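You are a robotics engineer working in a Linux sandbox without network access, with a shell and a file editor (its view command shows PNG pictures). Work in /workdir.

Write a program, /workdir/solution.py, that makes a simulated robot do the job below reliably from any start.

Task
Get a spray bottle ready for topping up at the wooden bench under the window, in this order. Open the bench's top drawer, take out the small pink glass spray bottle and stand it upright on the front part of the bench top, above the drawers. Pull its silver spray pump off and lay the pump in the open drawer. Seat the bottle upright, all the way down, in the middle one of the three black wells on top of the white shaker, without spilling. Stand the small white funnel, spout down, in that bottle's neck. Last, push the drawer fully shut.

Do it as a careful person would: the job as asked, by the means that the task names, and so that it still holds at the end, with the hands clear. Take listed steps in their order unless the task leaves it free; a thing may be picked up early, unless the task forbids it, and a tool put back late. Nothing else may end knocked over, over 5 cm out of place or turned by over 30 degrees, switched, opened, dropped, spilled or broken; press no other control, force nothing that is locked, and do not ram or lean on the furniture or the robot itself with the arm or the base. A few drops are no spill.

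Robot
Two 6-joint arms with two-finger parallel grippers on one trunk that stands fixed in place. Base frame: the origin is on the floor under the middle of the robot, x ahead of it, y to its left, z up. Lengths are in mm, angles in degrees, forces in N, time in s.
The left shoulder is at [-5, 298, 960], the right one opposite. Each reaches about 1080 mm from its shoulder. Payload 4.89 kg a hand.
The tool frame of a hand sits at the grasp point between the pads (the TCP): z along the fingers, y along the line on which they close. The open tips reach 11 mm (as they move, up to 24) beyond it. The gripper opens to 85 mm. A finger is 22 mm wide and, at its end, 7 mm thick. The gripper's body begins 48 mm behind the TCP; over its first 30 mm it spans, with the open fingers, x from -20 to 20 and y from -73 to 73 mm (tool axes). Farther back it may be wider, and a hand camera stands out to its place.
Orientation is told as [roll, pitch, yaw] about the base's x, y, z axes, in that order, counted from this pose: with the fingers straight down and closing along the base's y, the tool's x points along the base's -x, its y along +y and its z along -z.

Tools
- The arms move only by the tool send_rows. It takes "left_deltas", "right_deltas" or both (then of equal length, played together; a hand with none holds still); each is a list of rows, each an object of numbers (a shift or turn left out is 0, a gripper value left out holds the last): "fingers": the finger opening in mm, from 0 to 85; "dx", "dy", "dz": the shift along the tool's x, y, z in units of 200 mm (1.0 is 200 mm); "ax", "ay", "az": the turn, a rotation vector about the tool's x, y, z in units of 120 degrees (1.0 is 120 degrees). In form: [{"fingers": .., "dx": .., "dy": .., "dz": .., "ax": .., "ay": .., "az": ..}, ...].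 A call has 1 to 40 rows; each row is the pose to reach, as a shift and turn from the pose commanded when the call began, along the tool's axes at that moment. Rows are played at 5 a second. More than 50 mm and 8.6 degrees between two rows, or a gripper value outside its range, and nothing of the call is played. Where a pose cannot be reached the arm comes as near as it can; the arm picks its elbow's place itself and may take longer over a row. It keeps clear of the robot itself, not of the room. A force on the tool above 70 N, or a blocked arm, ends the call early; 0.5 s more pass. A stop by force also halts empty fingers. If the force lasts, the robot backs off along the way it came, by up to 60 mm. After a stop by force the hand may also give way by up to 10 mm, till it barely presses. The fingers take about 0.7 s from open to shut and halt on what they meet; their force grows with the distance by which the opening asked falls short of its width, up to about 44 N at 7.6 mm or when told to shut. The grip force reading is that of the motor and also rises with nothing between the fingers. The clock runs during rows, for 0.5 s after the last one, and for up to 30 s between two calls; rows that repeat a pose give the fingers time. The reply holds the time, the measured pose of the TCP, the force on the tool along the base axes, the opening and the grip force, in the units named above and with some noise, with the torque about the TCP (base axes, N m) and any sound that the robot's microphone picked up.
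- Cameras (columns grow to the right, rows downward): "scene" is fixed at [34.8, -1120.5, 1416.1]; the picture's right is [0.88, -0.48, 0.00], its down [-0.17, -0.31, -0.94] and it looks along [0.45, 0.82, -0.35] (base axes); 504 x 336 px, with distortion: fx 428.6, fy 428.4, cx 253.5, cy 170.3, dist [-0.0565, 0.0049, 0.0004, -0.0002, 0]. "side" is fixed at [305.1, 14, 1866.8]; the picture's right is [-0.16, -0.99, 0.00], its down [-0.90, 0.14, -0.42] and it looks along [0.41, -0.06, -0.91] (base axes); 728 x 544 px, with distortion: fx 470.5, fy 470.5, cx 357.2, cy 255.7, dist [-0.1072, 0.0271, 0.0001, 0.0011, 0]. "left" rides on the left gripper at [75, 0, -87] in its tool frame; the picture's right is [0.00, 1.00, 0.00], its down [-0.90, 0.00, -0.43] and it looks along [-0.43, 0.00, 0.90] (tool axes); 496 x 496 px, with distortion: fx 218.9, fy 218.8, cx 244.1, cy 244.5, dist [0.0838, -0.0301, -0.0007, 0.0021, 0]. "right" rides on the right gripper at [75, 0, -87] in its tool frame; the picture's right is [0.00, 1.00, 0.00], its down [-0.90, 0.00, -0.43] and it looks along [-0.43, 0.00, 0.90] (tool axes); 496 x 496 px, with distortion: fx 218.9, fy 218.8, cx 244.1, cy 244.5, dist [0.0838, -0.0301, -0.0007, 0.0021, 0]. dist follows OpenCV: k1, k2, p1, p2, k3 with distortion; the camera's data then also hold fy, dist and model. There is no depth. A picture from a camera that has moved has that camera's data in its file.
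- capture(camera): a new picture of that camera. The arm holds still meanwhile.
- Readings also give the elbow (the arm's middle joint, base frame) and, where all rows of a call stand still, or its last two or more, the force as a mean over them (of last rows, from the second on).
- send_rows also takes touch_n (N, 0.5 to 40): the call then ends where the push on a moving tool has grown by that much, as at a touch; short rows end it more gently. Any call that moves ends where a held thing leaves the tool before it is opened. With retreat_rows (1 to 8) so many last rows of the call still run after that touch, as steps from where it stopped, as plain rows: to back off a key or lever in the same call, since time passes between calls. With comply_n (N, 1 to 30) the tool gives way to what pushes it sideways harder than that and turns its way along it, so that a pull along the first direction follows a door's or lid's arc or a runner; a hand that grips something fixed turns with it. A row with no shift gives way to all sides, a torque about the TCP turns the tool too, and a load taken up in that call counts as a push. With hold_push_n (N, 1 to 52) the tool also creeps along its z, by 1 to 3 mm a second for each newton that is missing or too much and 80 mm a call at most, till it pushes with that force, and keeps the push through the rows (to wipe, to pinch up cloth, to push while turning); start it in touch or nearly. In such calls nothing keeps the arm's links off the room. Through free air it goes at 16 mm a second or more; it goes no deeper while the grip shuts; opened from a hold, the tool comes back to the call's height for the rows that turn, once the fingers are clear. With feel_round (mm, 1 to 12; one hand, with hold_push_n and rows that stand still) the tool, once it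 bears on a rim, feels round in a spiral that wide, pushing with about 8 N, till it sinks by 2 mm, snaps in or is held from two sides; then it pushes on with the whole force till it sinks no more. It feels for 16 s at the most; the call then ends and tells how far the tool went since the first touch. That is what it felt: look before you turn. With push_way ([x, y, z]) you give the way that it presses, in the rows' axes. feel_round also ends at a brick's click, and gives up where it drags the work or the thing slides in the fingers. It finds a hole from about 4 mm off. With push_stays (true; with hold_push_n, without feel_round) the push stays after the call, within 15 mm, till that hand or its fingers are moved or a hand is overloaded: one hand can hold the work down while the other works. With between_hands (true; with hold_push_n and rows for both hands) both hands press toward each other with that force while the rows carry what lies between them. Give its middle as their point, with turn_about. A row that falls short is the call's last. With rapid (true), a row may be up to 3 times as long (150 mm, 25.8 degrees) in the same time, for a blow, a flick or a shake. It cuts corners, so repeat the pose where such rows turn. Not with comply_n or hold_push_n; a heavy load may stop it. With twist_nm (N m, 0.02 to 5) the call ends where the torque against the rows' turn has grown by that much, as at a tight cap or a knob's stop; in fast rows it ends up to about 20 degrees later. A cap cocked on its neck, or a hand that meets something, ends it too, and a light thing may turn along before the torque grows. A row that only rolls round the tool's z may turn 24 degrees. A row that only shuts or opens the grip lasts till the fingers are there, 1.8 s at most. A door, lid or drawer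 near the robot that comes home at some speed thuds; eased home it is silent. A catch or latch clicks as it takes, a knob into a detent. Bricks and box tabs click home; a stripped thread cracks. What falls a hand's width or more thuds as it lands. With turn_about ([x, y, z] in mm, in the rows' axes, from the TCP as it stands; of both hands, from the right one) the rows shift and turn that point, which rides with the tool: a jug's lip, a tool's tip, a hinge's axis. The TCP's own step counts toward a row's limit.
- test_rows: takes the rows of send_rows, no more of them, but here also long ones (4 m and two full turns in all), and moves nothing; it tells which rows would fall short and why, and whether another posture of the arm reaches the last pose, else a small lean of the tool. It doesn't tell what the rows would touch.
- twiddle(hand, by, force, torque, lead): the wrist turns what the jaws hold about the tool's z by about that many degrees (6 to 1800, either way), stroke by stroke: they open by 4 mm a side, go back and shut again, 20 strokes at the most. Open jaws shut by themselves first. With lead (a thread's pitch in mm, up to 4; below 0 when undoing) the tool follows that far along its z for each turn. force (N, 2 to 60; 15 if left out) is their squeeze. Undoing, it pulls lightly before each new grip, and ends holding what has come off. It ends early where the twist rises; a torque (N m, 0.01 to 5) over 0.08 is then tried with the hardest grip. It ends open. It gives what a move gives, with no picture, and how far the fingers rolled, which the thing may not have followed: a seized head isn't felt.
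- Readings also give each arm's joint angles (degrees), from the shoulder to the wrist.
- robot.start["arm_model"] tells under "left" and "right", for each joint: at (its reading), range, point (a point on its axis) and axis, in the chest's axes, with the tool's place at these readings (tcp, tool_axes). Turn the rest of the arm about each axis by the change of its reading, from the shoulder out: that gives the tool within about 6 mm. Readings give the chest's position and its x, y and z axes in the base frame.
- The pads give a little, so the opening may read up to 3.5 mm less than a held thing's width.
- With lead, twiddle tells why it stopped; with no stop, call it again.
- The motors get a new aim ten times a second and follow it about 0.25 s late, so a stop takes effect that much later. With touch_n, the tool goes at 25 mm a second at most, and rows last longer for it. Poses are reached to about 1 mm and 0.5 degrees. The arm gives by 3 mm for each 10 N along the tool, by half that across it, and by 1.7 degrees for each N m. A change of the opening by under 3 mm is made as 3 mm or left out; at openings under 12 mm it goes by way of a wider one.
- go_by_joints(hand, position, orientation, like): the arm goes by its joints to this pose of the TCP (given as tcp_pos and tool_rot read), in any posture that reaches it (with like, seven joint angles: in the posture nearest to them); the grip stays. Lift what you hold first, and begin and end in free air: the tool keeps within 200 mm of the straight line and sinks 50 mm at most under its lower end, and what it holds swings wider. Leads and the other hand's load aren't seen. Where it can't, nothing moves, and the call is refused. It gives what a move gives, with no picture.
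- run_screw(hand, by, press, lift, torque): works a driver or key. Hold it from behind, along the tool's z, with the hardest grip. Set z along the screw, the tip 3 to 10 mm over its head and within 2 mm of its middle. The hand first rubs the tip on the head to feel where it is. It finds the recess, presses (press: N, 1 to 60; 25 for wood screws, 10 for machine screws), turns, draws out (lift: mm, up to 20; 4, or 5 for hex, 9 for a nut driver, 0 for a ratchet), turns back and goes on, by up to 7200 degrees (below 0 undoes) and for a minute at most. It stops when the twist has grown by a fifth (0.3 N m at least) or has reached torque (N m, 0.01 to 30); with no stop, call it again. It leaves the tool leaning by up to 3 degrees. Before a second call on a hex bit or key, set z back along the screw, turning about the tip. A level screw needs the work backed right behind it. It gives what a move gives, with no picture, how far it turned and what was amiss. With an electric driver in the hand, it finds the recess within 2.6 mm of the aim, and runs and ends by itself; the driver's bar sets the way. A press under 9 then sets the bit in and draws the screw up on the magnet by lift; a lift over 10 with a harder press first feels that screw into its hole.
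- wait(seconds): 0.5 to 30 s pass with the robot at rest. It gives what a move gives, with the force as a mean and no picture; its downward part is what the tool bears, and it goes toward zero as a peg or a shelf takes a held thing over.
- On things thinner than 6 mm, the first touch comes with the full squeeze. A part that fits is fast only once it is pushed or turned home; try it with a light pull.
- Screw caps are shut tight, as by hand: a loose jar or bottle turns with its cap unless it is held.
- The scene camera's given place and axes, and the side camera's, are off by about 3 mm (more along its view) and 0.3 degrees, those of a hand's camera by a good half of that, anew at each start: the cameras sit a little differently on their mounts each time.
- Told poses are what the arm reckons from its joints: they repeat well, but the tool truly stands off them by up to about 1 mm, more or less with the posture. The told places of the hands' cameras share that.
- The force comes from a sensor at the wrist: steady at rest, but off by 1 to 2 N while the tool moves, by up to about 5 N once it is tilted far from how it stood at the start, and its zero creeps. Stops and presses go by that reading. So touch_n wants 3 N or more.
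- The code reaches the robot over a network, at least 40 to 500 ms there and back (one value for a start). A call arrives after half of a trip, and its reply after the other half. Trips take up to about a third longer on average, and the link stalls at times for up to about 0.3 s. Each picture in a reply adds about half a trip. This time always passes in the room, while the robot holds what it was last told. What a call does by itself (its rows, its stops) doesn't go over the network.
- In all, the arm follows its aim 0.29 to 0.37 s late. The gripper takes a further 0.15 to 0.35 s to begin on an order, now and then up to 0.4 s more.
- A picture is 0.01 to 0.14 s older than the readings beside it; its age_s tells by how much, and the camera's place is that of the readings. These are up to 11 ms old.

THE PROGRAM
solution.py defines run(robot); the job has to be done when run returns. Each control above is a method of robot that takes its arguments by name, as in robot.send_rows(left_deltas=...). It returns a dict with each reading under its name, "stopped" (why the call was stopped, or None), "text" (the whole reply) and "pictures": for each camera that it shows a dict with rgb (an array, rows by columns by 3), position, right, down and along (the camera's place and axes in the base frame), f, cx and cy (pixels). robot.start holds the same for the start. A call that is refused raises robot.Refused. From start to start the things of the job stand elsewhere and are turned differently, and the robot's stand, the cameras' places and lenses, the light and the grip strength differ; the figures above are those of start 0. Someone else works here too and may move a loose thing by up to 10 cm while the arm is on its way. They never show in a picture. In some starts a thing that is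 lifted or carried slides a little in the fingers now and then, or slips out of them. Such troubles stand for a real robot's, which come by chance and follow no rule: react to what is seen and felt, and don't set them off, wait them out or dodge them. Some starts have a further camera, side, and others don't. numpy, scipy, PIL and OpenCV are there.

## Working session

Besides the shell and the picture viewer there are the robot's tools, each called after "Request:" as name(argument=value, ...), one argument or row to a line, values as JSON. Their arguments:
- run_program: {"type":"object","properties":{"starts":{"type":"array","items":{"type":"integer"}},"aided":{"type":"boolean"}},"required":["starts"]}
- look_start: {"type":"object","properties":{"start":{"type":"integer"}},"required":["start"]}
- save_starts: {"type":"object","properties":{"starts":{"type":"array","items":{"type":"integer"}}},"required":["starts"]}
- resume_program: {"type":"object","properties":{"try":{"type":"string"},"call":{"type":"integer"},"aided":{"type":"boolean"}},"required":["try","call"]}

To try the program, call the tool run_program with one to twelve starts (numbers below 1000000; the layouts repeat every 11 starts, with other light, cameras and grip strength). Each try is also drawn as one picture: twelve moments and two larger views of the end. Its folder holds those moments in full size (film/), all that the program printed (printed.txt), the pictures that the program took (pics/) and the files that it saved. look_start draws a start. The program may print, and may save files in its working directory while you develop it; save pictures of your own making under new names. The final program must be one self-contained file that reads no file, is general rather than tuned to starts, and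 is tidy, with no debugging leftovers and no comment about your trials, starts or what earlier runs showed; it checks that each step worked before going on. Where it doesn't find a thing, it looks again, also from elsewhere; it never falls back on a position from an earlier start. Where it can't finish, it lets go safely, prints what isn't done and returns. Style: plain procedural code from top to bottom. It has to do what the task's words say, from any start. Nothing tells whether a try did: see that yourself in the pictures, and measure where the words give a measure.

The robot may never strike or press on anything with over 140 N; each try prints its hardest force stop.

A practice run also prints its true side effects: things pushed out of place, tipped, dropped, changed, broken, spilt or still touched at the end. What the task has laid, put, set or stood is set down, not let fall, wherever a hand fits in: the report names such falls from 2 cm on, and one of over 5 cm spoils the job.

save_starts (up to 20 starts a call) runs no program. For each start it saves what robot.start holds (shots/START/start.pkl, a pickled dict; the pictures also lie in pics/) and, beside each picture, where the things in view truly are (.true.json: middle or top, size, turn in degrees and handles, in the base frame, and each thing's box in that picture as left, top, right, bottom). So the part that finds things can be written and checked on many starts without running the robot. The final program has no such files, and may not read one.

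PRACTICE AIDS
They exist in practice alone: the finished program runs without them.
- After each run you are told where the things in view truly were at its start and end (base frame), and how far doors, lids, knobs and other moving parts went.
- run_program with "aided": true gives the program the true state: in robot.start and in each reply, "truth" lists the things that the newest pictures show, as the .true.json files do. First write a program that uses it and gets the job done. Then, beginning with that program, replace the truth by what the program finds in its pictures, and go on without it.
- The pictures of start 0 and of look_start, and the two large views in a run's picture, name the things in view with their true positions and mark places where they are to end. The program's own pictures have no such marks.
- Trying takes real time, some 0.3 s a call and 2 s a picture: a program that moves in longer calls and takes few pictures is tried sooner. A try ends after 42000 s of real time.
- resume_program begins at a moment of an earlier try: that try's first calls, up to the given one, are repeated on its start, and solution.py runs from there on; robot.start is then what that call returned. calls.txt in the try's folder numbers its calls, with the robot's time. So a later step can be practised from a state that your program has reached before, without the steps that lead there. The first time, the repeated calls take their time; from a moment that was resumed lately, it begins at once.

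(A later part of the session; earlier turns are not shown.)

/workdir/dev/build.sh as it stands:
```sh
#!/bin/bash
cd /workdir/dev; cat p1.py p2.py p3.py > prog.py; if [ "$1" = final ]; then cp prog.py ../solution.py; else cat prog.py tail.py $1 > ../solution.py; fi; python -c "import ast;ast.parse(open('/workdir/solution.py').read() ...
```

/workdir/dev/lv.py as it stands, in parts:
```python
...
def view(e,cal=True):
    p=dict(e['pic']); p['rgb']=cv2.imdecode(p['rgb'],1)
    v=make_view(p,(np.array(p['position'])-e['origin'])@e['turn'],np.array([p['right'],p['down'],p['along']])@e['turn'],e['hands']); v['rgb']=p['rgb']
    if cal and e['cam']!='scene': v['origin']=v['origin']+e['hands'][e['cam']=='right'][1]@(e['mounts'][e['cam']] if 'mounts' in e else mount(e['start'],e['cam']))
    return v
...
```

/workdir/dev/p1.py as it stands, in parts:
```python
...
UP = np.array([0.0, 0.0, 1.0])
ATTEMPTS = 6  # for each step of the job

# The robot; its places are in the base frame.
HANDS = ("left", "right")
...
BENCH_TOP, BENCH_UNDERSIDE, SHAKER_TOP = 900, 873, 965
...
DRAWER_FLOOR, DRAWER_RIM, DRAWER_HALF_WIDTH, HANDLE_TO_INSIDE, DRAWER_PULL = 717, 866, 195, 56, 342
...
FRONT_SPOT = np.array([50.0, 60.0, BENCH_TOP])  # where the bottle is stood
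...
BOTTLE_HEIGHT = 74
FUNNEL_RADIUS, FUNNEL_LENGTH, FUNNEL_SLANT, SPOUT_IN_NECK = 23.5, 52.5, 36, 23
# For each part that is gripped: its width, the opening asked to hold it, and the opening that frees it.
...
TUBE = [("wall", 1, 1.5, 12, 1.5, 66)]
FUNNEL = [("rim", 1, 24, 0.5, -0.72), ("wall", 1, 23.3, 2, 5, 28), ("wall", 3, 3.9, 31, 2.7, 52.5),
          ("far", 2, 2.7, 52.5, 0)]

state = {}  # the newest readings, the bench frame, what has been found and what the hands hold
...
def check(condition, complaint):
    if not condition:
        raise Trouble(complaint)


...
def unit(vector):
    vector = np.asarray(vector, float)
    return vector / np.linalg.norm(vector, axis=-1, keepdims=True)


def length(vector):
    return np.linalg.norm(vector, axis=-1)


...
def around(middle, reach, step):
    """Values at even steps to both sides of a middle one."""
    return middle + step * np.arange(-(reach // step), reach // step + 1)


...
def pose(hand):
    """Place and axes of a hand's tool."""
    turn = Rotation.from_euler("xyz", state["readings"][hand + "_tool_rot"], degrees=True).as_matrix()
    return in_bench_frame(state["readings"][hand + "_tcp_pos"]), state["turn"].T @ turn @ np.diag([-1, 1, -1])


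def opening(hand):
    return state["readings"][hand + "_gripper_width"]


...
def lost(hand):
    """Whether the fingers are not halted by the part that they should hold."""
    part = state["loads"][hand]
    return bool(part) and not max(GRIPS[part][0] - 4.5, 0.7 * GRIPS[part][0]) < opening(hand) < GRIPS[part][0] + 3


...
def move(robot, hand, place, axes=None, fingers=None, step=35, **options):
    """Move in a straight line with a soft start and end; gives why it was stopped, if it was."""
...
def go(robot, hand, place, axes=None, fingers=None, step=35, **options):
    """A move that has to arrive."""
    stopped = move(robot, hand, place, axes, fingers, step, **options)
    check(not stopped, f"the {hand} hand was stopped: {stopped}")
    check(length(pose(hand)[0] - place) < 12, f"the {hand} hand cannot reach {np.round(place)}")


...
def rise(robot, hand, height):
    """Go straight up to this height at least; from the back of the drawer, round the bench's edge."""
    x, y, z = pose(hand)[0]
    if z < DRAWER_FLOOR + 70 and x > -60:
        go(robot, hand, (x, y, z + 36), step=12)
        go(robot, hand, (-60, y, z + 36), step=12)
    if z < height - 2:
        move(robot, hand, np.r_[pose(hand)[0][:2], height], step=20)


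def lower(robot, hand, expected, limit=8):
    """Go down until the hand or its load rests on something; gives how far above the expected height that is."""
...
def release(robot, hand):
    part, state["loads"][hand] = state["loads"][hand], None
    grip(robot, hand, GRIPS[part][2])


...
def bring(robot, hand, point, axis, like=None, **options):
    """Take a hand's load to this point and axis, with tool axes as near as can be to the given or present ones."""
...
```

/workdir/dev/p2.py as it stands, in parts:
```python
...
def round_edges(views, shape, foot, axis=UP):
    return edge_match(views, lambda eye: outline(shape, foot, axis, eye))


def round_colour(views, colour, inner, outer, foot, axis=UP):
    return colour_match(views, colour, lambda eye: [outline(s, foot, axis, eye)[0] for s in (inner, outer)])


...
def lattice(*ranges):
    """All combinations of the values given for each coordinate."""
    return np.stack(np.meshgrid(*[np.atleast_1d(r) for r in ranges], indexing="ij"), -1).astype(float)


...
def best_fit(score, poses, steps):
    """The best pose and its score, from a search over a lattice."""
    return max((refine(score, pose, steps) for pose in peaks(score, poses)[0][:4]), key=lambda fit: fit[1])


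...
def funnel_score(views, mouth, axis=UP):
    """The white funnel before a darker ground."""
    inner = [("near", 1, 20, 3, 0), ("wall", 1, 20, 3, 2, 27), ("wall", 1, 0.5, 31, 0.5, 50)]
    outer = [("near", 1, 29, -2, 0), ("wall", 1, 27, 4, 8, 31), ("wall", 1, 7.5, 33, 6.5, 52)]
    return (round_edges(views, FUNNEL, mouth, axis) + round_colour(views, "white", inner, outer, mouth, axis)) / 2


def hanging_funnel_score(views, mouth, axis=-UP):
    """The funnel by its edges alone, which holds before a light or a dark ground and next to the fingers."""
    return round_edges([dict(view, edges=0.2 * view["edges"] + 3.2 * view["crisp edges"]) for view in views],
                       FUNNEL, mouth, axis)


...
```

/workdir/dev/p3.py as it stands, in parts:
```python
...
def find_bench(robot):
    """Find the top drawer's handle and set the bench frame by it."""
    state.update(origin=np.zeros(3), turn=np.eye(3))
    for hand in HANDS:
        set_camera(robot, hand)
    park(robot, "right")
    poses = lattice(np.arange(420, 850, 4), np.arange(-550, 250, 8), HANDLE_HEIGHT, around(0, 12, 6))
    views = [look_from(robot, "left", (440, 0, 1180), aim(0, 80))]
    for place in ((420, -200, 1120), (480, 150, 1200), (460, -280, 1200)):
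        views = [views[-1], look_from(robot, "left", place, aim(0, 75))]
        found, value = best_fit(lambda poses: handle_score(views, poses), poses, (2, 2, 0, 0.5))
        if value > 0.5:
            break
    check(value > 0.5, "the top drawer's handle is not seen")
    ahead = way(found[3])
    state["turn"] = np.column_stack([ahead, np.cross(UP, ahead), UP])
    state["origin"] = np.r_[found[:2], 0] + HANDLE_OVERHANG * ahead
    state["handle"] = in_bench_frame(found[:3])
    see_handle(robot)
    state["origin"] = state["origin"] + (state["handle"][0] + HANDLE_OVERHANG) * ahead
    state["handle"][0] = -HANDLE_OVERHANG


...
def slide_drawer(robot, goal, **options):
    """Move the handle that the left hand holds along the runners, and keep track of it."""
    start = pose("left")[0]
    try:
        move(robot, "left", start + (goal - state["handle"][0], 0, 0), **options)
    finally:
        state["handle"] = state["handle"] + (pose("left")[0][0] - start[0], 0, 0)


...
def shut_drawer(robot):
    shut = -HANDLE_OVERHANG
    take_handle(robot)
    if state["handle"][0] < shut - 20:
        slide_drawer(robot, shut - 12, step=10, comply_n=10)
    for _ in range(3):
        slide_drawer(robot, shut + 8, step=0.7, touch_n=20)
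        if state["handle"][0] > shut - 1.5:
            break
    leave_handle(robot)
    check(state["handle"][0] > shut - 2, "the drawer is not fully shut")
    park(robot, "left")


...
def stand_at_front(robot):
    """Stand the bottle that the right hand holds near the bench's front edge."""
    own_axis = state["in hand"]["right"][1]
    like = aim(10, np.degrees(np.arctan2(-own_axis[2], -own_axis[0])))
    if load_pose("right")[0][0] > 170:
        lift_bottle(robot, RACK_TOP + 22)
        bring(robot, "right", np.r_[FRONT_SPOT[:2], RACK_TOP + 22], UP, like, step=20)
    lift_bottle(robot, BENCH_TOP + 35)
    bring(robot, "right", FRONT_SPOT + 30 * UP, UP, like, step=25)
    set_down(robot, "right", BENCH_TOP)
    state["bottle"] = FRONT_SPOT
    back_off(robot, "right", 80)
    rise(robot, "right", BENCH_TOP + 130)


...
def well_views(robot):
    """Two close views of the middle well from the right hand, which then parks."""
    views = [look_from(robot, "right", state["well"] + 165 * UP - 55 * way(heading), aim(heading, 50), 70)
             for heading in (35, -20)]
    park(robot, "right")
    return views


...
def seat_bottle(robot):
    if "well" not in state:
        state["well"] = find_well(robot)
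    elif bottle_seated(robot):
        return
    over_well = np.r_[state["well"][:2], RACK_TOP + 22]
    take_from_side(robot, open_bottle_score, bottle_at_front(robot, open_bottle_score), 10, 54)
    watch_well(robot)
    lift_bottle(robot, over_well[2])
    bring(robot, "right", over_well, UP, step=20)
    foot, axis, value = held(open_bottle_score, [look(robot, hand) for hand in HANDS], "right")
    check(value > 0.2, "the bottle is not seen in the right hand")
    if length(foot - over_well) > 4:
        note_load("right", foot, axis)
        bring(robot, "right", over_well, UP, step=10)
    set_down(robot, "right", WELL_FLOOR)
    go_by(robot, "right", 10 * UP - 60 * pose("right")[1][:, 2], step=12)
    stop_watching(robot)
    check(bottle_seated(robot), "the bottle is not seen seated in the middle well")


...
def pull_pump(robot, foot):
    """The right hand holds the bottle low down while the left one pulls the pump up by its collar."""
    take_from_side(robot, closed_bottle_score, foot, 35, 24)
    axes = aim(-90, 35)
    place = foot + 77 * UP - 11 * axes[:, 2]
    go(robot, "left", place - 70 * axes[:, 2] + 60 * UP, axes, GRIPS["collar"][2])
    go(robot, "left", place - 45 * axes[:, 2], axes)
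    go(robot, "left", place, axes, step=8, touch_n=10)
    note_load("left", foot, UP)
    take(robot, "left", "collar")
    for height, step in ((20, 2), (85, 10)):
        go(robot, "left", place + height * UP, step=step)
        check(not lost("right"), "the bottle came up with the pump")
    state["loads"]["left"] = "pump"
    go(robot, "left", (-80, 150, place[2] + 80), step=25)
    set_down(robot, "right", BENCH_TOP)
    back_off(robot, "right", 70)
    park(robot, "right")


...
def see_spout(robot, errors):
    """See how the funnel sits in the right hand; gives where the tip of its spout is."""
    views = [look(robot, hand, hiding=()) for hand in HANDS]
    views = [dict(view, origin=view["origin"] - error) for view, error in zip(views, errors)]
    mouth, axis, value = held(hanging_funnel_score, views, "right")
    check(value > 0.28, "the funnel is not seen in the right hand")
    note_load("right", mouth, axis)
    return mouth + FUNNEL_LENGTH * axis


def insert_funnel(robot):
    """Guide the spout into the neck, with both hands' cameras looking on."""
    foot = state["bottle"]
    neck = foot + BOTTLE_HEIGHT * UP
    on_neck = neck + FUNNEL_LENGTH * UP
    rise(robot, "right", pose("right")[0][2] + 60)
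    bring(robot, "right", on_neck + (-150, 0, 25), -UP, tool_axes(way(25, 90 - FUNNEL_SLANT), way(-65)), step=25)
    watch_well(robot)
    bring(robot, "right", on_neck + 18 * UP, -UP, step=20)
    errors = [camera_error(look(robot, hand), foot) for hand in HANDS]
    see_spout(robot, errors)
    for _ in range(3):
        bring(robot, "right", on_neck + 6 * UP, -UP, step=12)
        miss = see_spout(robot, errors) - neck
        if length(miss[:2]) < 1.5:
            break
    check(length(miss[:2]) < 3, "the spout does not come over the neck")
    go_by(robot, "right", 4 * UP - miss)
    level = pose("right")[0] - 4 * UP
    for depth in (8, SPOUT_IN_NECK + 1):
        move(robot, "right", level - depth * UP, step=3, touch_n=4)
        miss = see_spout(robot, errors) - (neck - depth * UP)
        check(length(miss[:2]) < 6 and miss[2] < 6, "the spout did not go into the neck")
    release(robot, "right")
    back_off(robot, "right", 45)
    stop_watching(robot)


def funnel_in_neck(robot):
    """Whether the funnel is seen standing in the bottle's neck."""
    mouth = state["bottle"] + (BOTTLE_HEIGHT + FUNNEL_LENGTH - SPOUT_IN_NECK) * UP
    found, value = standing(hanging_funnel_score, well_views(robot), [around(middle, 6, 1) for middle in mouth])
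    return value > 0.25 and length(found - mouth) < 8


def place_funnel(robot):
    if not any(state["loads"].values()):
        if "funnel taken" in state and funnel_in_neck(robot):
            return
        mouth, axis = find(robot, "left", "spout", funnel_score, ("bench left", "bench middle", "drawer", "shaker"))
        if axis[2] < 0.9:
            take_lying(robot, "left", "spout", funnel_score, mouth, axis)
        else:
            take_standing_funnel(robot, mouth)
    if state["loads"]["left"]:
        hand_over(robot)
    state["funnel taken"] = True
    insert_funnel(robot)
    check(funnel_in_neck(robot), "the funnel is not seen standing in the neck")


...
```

View /workdir/dev/m.png

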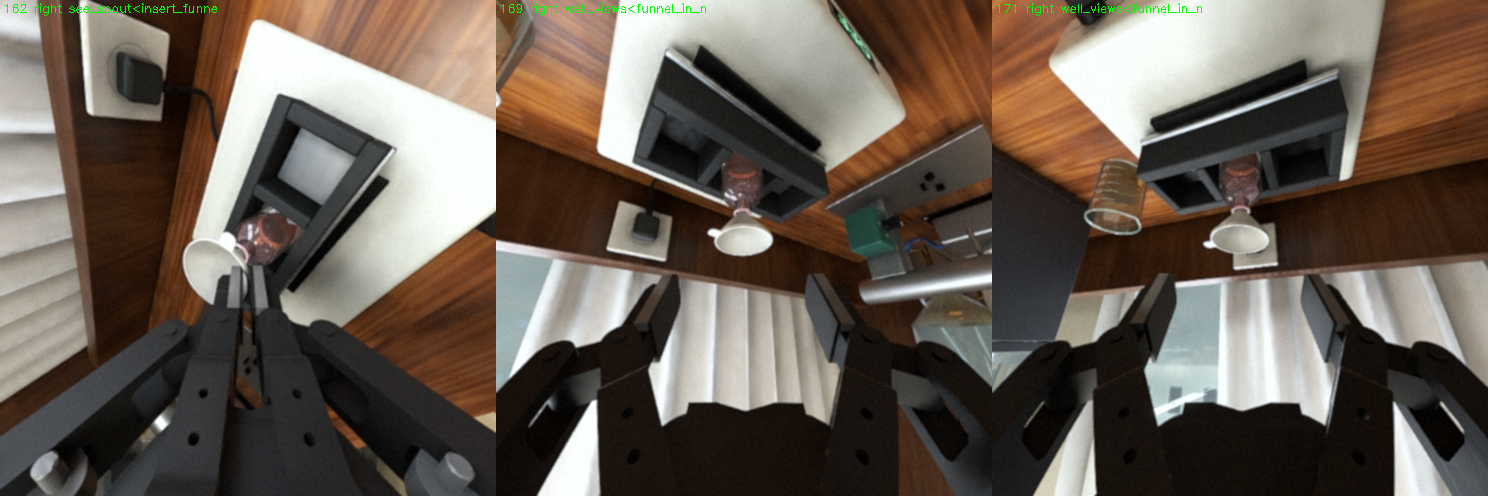

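```bash
cd /workdir/dev; python - <<'E'
def sub(s,a,b):
    assert s.count(a)==1,(s.count(a),a); return s.replace(a,b)
s=open('p1.py').read()
s=sub(s,"SPOUT_IN_NECK = 23.5, 52.5, 36, 23","SPOUT_IN_NECK = 23.5, 52.5, 36, 21.5")
s=sub(s,'''FUNNEL = [("rim", 1, 24, 0.5, -0.72), ("wall", 1, 23.3, 2, 5, 28), ("wall", 3, 3.9, 31, 2.7, 52.5),
          ("far", 2, 2.7, 52.5, 0)]''','''CONE = [("rim", 1, 24, 0.5, -0.72), ("wall", 1, 23.3, 2, 5, 28)]
SPOUT = [("wall", 3, 3.9, 31, 2.7, 52.5), ("far", 2, 2.7, 52.5, 0)]''')
s=sub(s,"ATTEMPTS = 6  # for each step of the job\n","ATTEMPTS = 6  # for each step of the job\nGENTLY = 6  # mm a row: the pace at which things are lifted and the bottle is carried\n")
s=sub(s,'''    x, y, z = pose(hand)[0]
    if z < DRAWER_FLOOR + 70 and x > -60:
        go(robot, hand, (x, y, z + 36), step=12)
        go(robot, hand, (-60, y, z + 36), step=12)
    if z < height - 2:
        move(robot, hand, np.r_[pose(hand)[0][:2], height], step=20)
''','''    (x, y, z), step = pose(hand)[0], GENTLY if state["loads"][hand] else 25
    if z < DRAWER_FLOOR + 70 and x > -60:
        go(robot, hand, (x, y, z + 36), step=step)
        go(robot, hand, (-60, y, z + 36), step=step)
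    if z < height - 2:
        move(robot, hand, np.r_[pose(hand)[0][:2], height], step=step)
''')
open('p1.py','w').write(s)
s=open('p2.py').read()
s=sub(s,'''    return (round_edges(views, FUNNEL, mouth, axis) + round_colour(views, "white", inner, outer, mouth, axis)) / 2''','''    white = round_colour(views, "white", inner, outer, mouth, axis)
    return (round_edges(views, CONE + SPOUT, mouth, axis) + white) / 2''')
s=sub(s,'''    return round_edges([dict(view, edges=0.2 * view["edges"] + 3.2 * view["crisp edges"]) for view in views],
                       FUNNEL, mouth, axis)''','''    views = [dict(view, edges=0.2 * view["edges"] + 3.2 * view["crisp edges"]) for view in views]
    return round_edges(views, CONE + SPOUT, mouth, axis)''')
s=sub(s,"def hanging_funnel_score(views, mouth, axis=-UP):","def hanging_funnel_score(views, mouth, axis):")
open('p2.py','w').write(s)
s=open('p3.py').read()
s=sub(s,'''    """Move the handle that the left hand holds along the runners, and keep track of it."""
    start = pose("left")[0]
    try:
        move(robot''','''    """Move the handle along the runners and keep track of it; gives why that was stopped, if it was."""
    start = pose("left")[0]
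    try:
        return move(robot''')
s=sub(s,'''    if state["handle"][0] < shut - 20:
        slide_drawer(robot, shut - 12, step=10, comply_n=10)
    for _ in range(3):
        slide_drawer(robot, shut + 8, step=0.7, touch_n=20)
        if state["handle"][0] > shut - 1.5:
            break
''','''    if state["handle"][0] < shut - 20:
        slide_drawer(robot, shut - 10, step=10, comply_n=10)
    for _ in range(6):
        stopped = slide_drawer(robot, state["handle"][0] + 24, step=0.7, touch_n=15)
        if stopped and state["handle"][0] > shut - 4:
            break
''')
s=sub(s,'''RACK_TOP + 22], UP, like, step=20)''','''RACK_TOP + 22], UP, like, step=GENTLY)''')
s=sub(s,'''    bring(robot, "right", FRONT_SPOT + 30 * UP, UP, like, step=25)''','''    bring(robot, "right", FRONT_SPOT + 30 * UP, UP, like, step=GENTLY)''')
s=sub(s,'''    bring(robot, "right", over_well, UP, step=20)''','''    bring(robot, "right", over_well, UP, step=GENTLY)''')
s=sub(s,'''        bring(robot, "right", over_well, UP, step=10)''','''        bring(robot, "right", over_well, UP, step=GENTLY)''')
s=sub(s,"for height, step in ((20, 2), (85, 10)):","for height, step in ((20, 2), (85, GENTLY)):")
s=sub(s,"for depth in (8, SPOUT_IN_NECK + 1):","for depth in (8, SPOUT_IN_NECK):")
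s=sub(s,'check(value > 0.28, "the funnel is not seen in the right hand")','check(value > 0.25, "the funnel is not seen in the right hand")')
a=s.index('def funnel_in_neck'); b=s.index('def place_funnel')
s=s[:a]+'''def funnel_in_neck(robot):
    """Whether the funnel is seen standing in the bottle's neck, where it may lean a little."""
    views, neck, above = well_views(robot), state["bottle"] + BOTTLE_HEIGHT * UP, FUNNEL_LENGTH - SPOUT_IN_NECK

    def score(shifts):
        axis = unit(np.c_[shifts[:, 3:], np.full(len(shifts), -above)])
        return round_edges(views, CONE, neck + shifts[:, :3] - above * axis, axis)

    shifts, value = best_fit(score, lattice(*[around(0, reach, 1.5) for reach in (3, 3, 3, 6, 6)]), [1] * 5)
    return value > 0.48 and length(shifts[:3]) < 8 and length(shifts[3:]) < 8


'''+s[b:]
s=sub(s,'''    for hand in HANDS:
        if lost(hand) or loads[hand] == "handle":
            release(robot, hand)
''','''    if loads["right"] == "bottle" and lost("right") and opening("right") > 10:  # it may hang by its neck or pump
        loads["right"] = None
        lower(robot, "right", (DRAWER_FLOOR if pose("right")[0][0] < 0 else BENCH_TOP) + 70)
        loads["right"] = "bottle"
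    for hand in HANDS:
        if lost(hand) or loads[hand] == "handle":
            release(robot, hand)
''')
open('p3.py','w').write(s)
E
./build.sh
```

```text
(no output)
```

Request:
run_program(
  starts=[24,15,16,17,18,19],
  aided=true,
)

```text
start 24: the program ran to its end; ended at 537 s after 189 calls; force stops 0; side effects: none; picture: runs/023_start24/film.png
truly, at the start (base frame, mm): top closure drawer middle [843.0, -200.0, 756.0], slid to 0.0 (shut 0.0, open 354.0); bottling bench front top [710.0, -70.0, 900.0], turned -90.0 degrees; shaker middle well top [920.0, -110.0, 984.0], turned -90.0 degrees; funnel middle [711.0, 92.0, 926.0], turned 52.0 degrees; laser engraver door middle [769.0, -591.0, 1039.0], turned to 0.0 degrees (shut 0.0, open 110.0); spray flacon middle [690.0, -320.0, 937.0], turned -180.0 degrees; spray pump middle [759.0, -372.0, 919.0], turned -90.0 degrees; laser engraver start button middle [756.0, -765.0, 1050.0], slid to -0.0 (shut 0.0, open 3.0)
truly, at the end (base frame, mm): top closure drawer middle [843.0, -200.0, 756.0], slid to 0.0 (shut 0.0, open 354.0); spray flacon middle [920.0, -109.0, 1021.0], turned -169.0 degrees; bottling bench front top [710.0, -70.0, 900.0], turned -90.0 degrees; shaker middle well top [920.0, -110.0, 984.0], turned -90.0 degrees; funnel middle [924.0, -111.0, 1062.0], turned -25.0 degrees; spray flacon middle [690.0, 350.0, 937.0], turned -180.0 degrees; laser engraver door middle [769.0, -591.0, 1039.0], turned to 0.0 degrees (shut 0.0, open 110.0); spray pump middle [669.0, 487.0, 919.0], turned -90.0 degrees
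truly, parts that move: top closure drawer slides from 0 (shut) to 354 (open) mm: 0 at the start, 0 to 338.7 on the way, 0 at the end; laser engraver door turns from 0 (shut) to 110 (open) degrees: 0 at the start, 0 to 0 on the way, 0 at the end; laser engraver start button slides from 0 (shut) to 3 (open) mm: -0 at the start, -0 to -0 on the way, -0 at the end; shaker speed dial turns from 0 (shut) to 180 (open) degrees: 0 at the start, 0 to 0 on the way, 0 at the end; shaker tray slides from 0 (shut) to 12 (open) mm: 0 at the start, 0 to 0 on the way, 0 at the end; middle closure drawer slides from 0 (shut) to 354 (open) mm: 0 at the start, 0 to 0 on the way, 0 at the end; piston filler dose dial turns from 0 (shut) to 180 (open) degrees: 90 at the start, 90 to 90 on the way, 90 at the end; piston filler lever turns from 0 (shut) to 65 (open) degrees: -0 at the start, -0 to -0 on the way, -0 at the end
189 The bottle is ready for topping up.

start 15: the program ran to its end; ended at 847 s after 261 calls; force stops 0; side effects: none; picture: runs/023_start15/film.png
truly, at the start (base frame, mm): top closure drawer middle [893.0, -250.0, 756.0], slid to 0.0 (shut 0.0, open 354.0); bottling bench front top [760.0, -120.0, 900.0], turned -90.0 degrees; shaker middle well top [970.0, -160.0, 984.0], turned -90.0 degrees; funnel middle [739.0, 140.0, 926.0], turned -98.0 degrees; spray flacon middle [740.0, -370.0, 937.0], turned 180.0 degrees
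truly, at the end (base frame, mm): top closure drawer middle [557.0, -250.0, 756.0], slid to 336.7 (shut 0.0, open 354.0); spray flacon middle [969.0, -162.0, 1021.0], turned -170.0 degrees; bottling bench front top [760.0, -120.0, 900.0], turned -90.0 degrees; top closure drawer inside top [540.0, -250.0, 717.0], turned -90.0 degrees; shaker middle well top [970.0, -160.0, 984.0], turned -90.0 degrees; funnel middle [831.0, -237.0, 911.0], turned -32.0 degrees; spray flacon middle [740.0, 300.0, 937.0], turned 180.0 degrees; spray pump middle [719.0, 437.0, 919.0], turned -90.0 degrees
truly, parts that move: top closure drawer slides from 0 (shut) to 354 (open) mm: 0 at the start, 0 to 336.7 on the way, 336.7 at the end; shaker speed dial turns from 0 (shut) to 180 (open) degrees: 0 at the start, 0 to 0 on the way, 0 at the end; shaker tray slides from 0 (shut) to 12 (open) mm: 0 at the start, 0 to 0 on the way, 0 at the end; middle closure drawer slides from 0 (shut) to 354 (open) mm: 0 at the start, 0 to 0 on the way, 0 at the end; piston filler dose dial turns from 0 (shut) to 180 (open) degrees: 90 at the start, 90 to 90 on the way, 90 at the end; piston filler lever turns from 0 (shut) to 65 (open) degrees: -0 at the start, -0 to -0 on the way, -0 at the end; air rinser valve plate slides from 0 (shut) to 5 (open) mm: -0 at the start, -0 to -0 on the way, -0 at the end
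148 While trying to stand the funnel in the bottle: the funnel is not in the right hand.
173 While trying to stand the funnel in the bottle: the spout is no longer where it was seen.
197 While trying to stand the funnel in the bottle: the spout is no longer where it was seen.
217 While trying to stand the funnel in the bottle: there is no room to take the spout.
239 While trying to stand the funnel in the bottle: the spout is no longer where it was seen.
259 While trying to stand the funnel in the bottle: there is no room to take the spout.
261 Not done: stand the funnel in the bottle; shut the drawer.

start 16: the program ran to its end; ended at 465 s after 202 calls; force stops 0; side effects: none; picture: runs/023_start16/film.png
truly, at the start (base frame, mm): top closure drawer middle [843.0, -150.0, 756.0], slid to 0.0 (shut 0.0, open 354.0); bottling bench front top [710.0, -20.0, 900.0], turned -90.0 degrees; shaker middle well top [920.0, -60.0, 984.0], turned -90.0 degrees; funnel middle [721.0, 247.0, 926.0], turned 7.0 degrees; spray flacon middle [690.0, -270.0, 937.0], turned -180.0 degrees; laser engraver door middle [769.0, -541.0, 1039.0], turned to 0.0 degrees (shut 0.0, open 110.0); spray pump middle [759.0, -322.0, 919.0], turned -90.0 degrees
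truly, at the end (base frame, mm): top closure drawer middle [505.0, -150.0, 756.0], slid to 337.8 (shut 0.0, open 354.0); spray flacon middle [920.0, -60.0, 1021.0], turned -169.0 degrees; bottling bench front top [710.0, -20.0, 900.0], turned -90.0 degrees; top closure drawer inside top [489.0, -150.0, 717.0], turned -90.0 degrees; shaker middle well top [920.0, -60.0, 984.0], turned -90.0 degrees; funnel middle [721.0, 247.0, 926.0], turned 7.0 degrees; spray flacon middle [690.0, 400.0, 937.0], turned -180.0 degrees; laser engraver door middle [769.0, -541.0, 1039.0], turned to 0.0 degrees (shut 0.0, open 110.0); laser engraver start button middle [756.0, -715.0, 1050.0], slid to -0.0 (shut 0.0, open 3.0)
truly, parts that move: top closure drawer slides from 0 (shut) to 354 (open) mm: 0 at the start, 0 to 337.8 on the way, 337.8 at the end; laser engraver door turns from 0 (shut) to 110 (open) degrees: 0 at the start, 0 to 0 on the way, 0 at the end; laser engraver start button slides from 0 (shut) to 3 (open) mm: -0 at the start, -0 to -0 on the way, -0 at the end; shaker speed dial turns from 0 (shut) to 180 (open) degrees: 0 at the start, 0 to 0 on the way, 0 at the end; shaker tray slides from 0 (shut) to 12 (open) mm: 0 at the start, 0 to 0 on the way, 0 at the end; middle closure drawer slides from 0 (shut) to 354 (open) mm: 0 at the start, 0 to 0 on the way, 0 at the end; piston filler dose dial turns from 0 (shut) to 180 (open) degrees: 90 at the start, 90 to 90 on the way, 90 at the end; piston filler lever turns from 0 (shut) to 65 (open) degrees: -0 at the start, -0 to -0 on the way, -0 at the end
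129 While trying to stand the funnel in the bottle: the spout does not stay in one place.
145 While trying to stand the funnel in the bottle: the spout does not stay in one place.
157 While trying to stand the funnel in the bottle: the spout is no longer where it was seen.
170 While trying to stand the funnel in the bottle: the spout is no longer where it was seen.
183 While trying to stand the funnel in the bottle: the spout is no longer where it was seen.
200 While trying to stand the funnel in the bottle: the spout does not stay in one place.
202 Not done: stand the funnel in the bottle; shut the drawer.

start 17: the program ran to its end; ended at 761 s after 275 calls; force stops 0; side effects: none; picture: runs/023_start17/film.png
truly, at the start (base frame, mm): top closure drawer middle [843.0, -200.0, 756.0], slid to 0.0 (shut 0.0, open 354.0); bottling bench front top [710.0, -70.0, 900.0], turned -90.0 degrees; shaker middle well top [920.0, -110.0, 984.0], turned -90.0 degrees; funnel middle [674.0, 130.0, 926.0], turned -44.0 degrees; spray flacon middle [690.0, -320.0, 937.0], turned -180.0 degrees; spray pump middle [759.0, -372.0, 919.0], turned -90.0 degrees; laser engraver door middle [769.0, -591.0, 1039.0], turned to 0.0 degrees (shut 0.0, open 110.0); shaker speed dial middle [800.0, -185.0, 938.0], turned to 0.0 degrees (shut 0.0, open 180.0)
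truly, at the end (base frame, mm): top closure drawer middle [507.0, -200.0, 756.0], slid to 336.0 (shut 0.0, open 354.0); spray flacon middle [920.0, -112.0, 1021.0], turned -170.0 degrees; bottling bench front top [710.0, -70.0, 900.0], turned -90.0 degrees; top closure drawer inside top [490.0, -200.0, 717.0], turned -90.0 degrees; shaker middle well top [920.0, -110.0, 984.0], turned -90.0 degrees; funnel middle [717.0, 7.0, 926.0], turned 69.0 degrees; spray flacon middle [690.0, 350.0, 937.0], turned -180.0 degrees; laser engraver door middle [769.0, -591.0, 1039.0], turned to 0.0 degrees (shut 0.0, open 110.0); spray pump middle [669.0, 487.0, 919.0], turned -90.0 degrees
truly, parts that move: top closure drawer slides from 0 (shut) to 354 (open) mm: 0 at the start, 0 to 336 on the way, 336 at the end; laser engraver door turns from 0 (shut) to 110 (open) degrees: 0 at the start, 0 to 0 on the way, 0 at the end; shaker speed dial turns from 0 (shut) to 180 (open) degrees: 0 at the start, 0 to 0 on the way, 0 at the end; shaker tray slides from 0 (shut) to 12 (open) mm: 0 at the start, -0.2 to 0 on the way, -0.1 at the end; middle closure drawer slides from 0 (shut) to 354 (open) mm: 0 at the start, 0 to 0 on the way, 0 at the end; piston filler dose dial turns from 0 (shut) to 180 (open) degrees: 90 at the start, 90 to 90 on the way, 90 at the end; piston filler lever turns from 0 (shut) to 65 (open) degrees: -0 at the start, -0 to -0 on the way, -0 at the end; air rinser valve plate slides from 0 (shut) to 5 (open) mm: -0 at the start, -0 to -0 on the way, -0 at the end
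126 While trying to stand the funnel in the bottle: the funnel is no longer where it was seen.
175 While trying to stand the funnel in the bottle: the spout did not go into the neck.
194 While trying to stand the funnel in the bottle: the spout did not go into the neck.
215 While trying to stand the funnel in the bottle: the spout does not come over the neck.
236 While trying to stand the funnel in the bottle: the spout does not come over the neck.
264 While trying to stand the funnel in the bottle: the spout did not go into the neck.
275 Not done: stand the funnel in the bottle; shut the drawer.

start 18: the program ran to its end; ended at 524 s after 216 calls; force stops 0; side effects: none; picture: runs/023_start18/film.png
truly, at the start (base frame, mm): top closure drawer middle [793.0, -250.0, 756.0], slid to 0.0 (shut 0.0, open 354.0); bottling bench front top [660.0, -120.0, 900.0], turned -90.0 degrees; shaker middle well top [870.0, -160.0, 984.0], turned -90.0 degrees; funnel middle [623.0, 142.0, 926.0], turned 54.0 degrees; spray flacon middle [640.0, -370.0, 937.0], turned 180.0 degrees; laser engraver door middle [719.0, -641.0, 1039.0], turned to 0.0 degrees (shut 0.0, open 110.0); shaker speed dial middle [750.0, -235.0, 938.0], turned to 0.0 degrees (shut 0.0, open 180.0); spray pump middle [709.0, -423.0, 919.0], turned -90.0 degrees; spray flacon middle [640.0, 300.0, 937.0], turned 180.0 degrees; piston filler dose dial middle [850.0, 125.0, 985.0], turned to 90.0 degrees (shut 0.0, open 180.0)
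truly, at the end (base frame, mm): top closure drawer middle [478.0, -250.0, 756.0], slid to 315.2 (shut 0.0, open 354.0); spray flacon middle [871.0, -162.0, 1021.0], turned -170.0 degrees; bottling bench front top [660.0, -120.0, 900.0], turned -90.0 degrees; top closure drawer inside top [461.0, -250.0, 717.0], turned -90.0 degrees; shaker middle well top [870.0, -160.0, 984.0], turned -90.0 degrees; funnel middle [874.0, -164.0, 1061.0], turned -34.0 degrees; spray flacon middle [640.0, 300.0, 937.0], turned 180.0 degrees; spray pump middle [619.0, 437.0, 919.0], turned -90.0 degrees; laser engraver door middle [719.0, -641.0, 1039.0], turned to 0.0 degrees (shut 0.0, open 110.0); spray flacon middle [640.0, -370.0, 937.0], turned 180.0 degrees; piston filler lever middle [844.0, 236.0, 1209.0], turned to -0.0 degrees (shut 0.0, open 65.0); air rinser valve plate middle [770.0, 400.0, 982.0], slid to -0.0 (shut 0.0, open 5.0)
truly, parts that move: top closure drawer slides from 0 (shut) to 354 (open) mm: 0 at the start, 0 to 315.2 on the way, 315.2 at the end; laser engraver door turns from 0 (shut) to 110 (open) degrees: 0 at the start, 0 to 0 on the way, 0 at the end; shaker speed dial turns from 0 (shut) to 180 (open) degrees: 0 at the start, 0 to 0 on the way, 0 at the end; piston filler dose dial turns from 0 (shut) to 180 (open) degrees: 90 at the start, 90 to 90 on the way, 90 at the end; laser engraver start button slides from 0 (shut) to 3 (open) mm: -0 at the start, -0 to -0 on the way, -0 at the end; shaker tray slides from 0 (shut) to 12 (open) mm: 0 at the start, 0 to 0 on the way, -0 at the end; middle closure drawer slides from 0 (shut) to 354 (open) mm: 0 at the start, 0 to 0 on the way, 0 at the end; air rinser valve plate slides from 0 (shut) to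 5 (open) mm: -0 at the start, -0 to -0 on the way, -0 at the end
178 While trying to shut the drawer: the left hand cannot reach [-366.   31.  833.].
185 While trying to shut the drawer: the left hand cannot reach [-366.   31.  833.].
192 While trying to shut the drawer: the left hand cannot reach [-366.   31.  833.].
199 While trying to shut the drawer: the left hand cannot reach [-366.   31.  833.].
206 While trying to shut the drawer: the left hand cannot reach [-366.   31.  833.].
213 While trying to shut the drawer: the left hand cannot reach [-366.   31.  833.].
216 Not done: shut the drawer.

start 19: the program ran to its end; ended at 568 s after 188 calls; force stops 0; side effects: none; picture: runs/023_start19/film.png
truly, at the start (base frame, mm): top closure drawer middle [843.0, -150.0, 756.0], slid to 0.0 (shut 0.0, open 354.0); bottling bench front top [710.0, -20.0, 900.0], turned -90.0 degrees; shaker middle well top [920.0, -60.0, 984.0], turned -90.0 degrees; funnel middle [708.0, 127.0, 926.0], turned 53.0 degrees
truly, at the end (base frame, mm): top closure drawer middle [843.0, -150.0, 756.0], slid to 0.0 (shut 0.0, open 354.0); spray flacon middle [918.0, -62.0, 1021.0], turned -128.0 degrees; bottling bench front top [710.0, -20.0, 900.0], turned -90.0 degrees; shaker middle well top [920.0, -60.0, 984.0], turned -90.0 degrees; funnel middle [922.0, -64.0, 1062.0], turned -29.0 degrees; spray flacon middle [690.0, 400.0, 937.0], turned 180.0 degrees; laser engraver door middle [769.0, -541.0, 1039.0], turned to 0.0 degrees (shut 0.0, open 110.0); laser engraver start button middle [755.0, -715.0, 1050.0], slid to -0.0 (shut 0.0, open 3.0)
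truly, parts that move: top closure drawer slides from 0 (shut) to 354 (open) mm: 0 at the start, 0 to 337.5 on the way, 0 at the end; laser engraver door turns from 0 (shut) to 110 (open) degrees: 0 at the start, 0 to 0 on the way, 0 at the end; laser engraver start button slides from 0 (shut) to 3 (open) mm: -0 at the start, -0 to -0 on the way, -0 at the end; shaker speed dial turns from 0 (shut) to 180 (open) degrees: 0 at the start, 0 to 0 on the way, 0 at the end; shaker tray slides from 0 (shut) to 12 (open) mm: 0 at the start, -0.2 to 0 on the way, -0.2 at the end; middle closure drawer slides from 0 (shut) to 354 (open) mm: 0 at the start, 0 to 0 on the way, 0 at the end; piston filler dose dial turns from 0 (shut) to 180 (open) degrees: 90 at the start, 90 to 90 on the way, 90 at the end; piston filler lever turns from 0 (shut) to 65 (open) degrees: -0 at the start, -0 to -0 on the way, -0 at the end
188 The bottle is ready for topping up.
```

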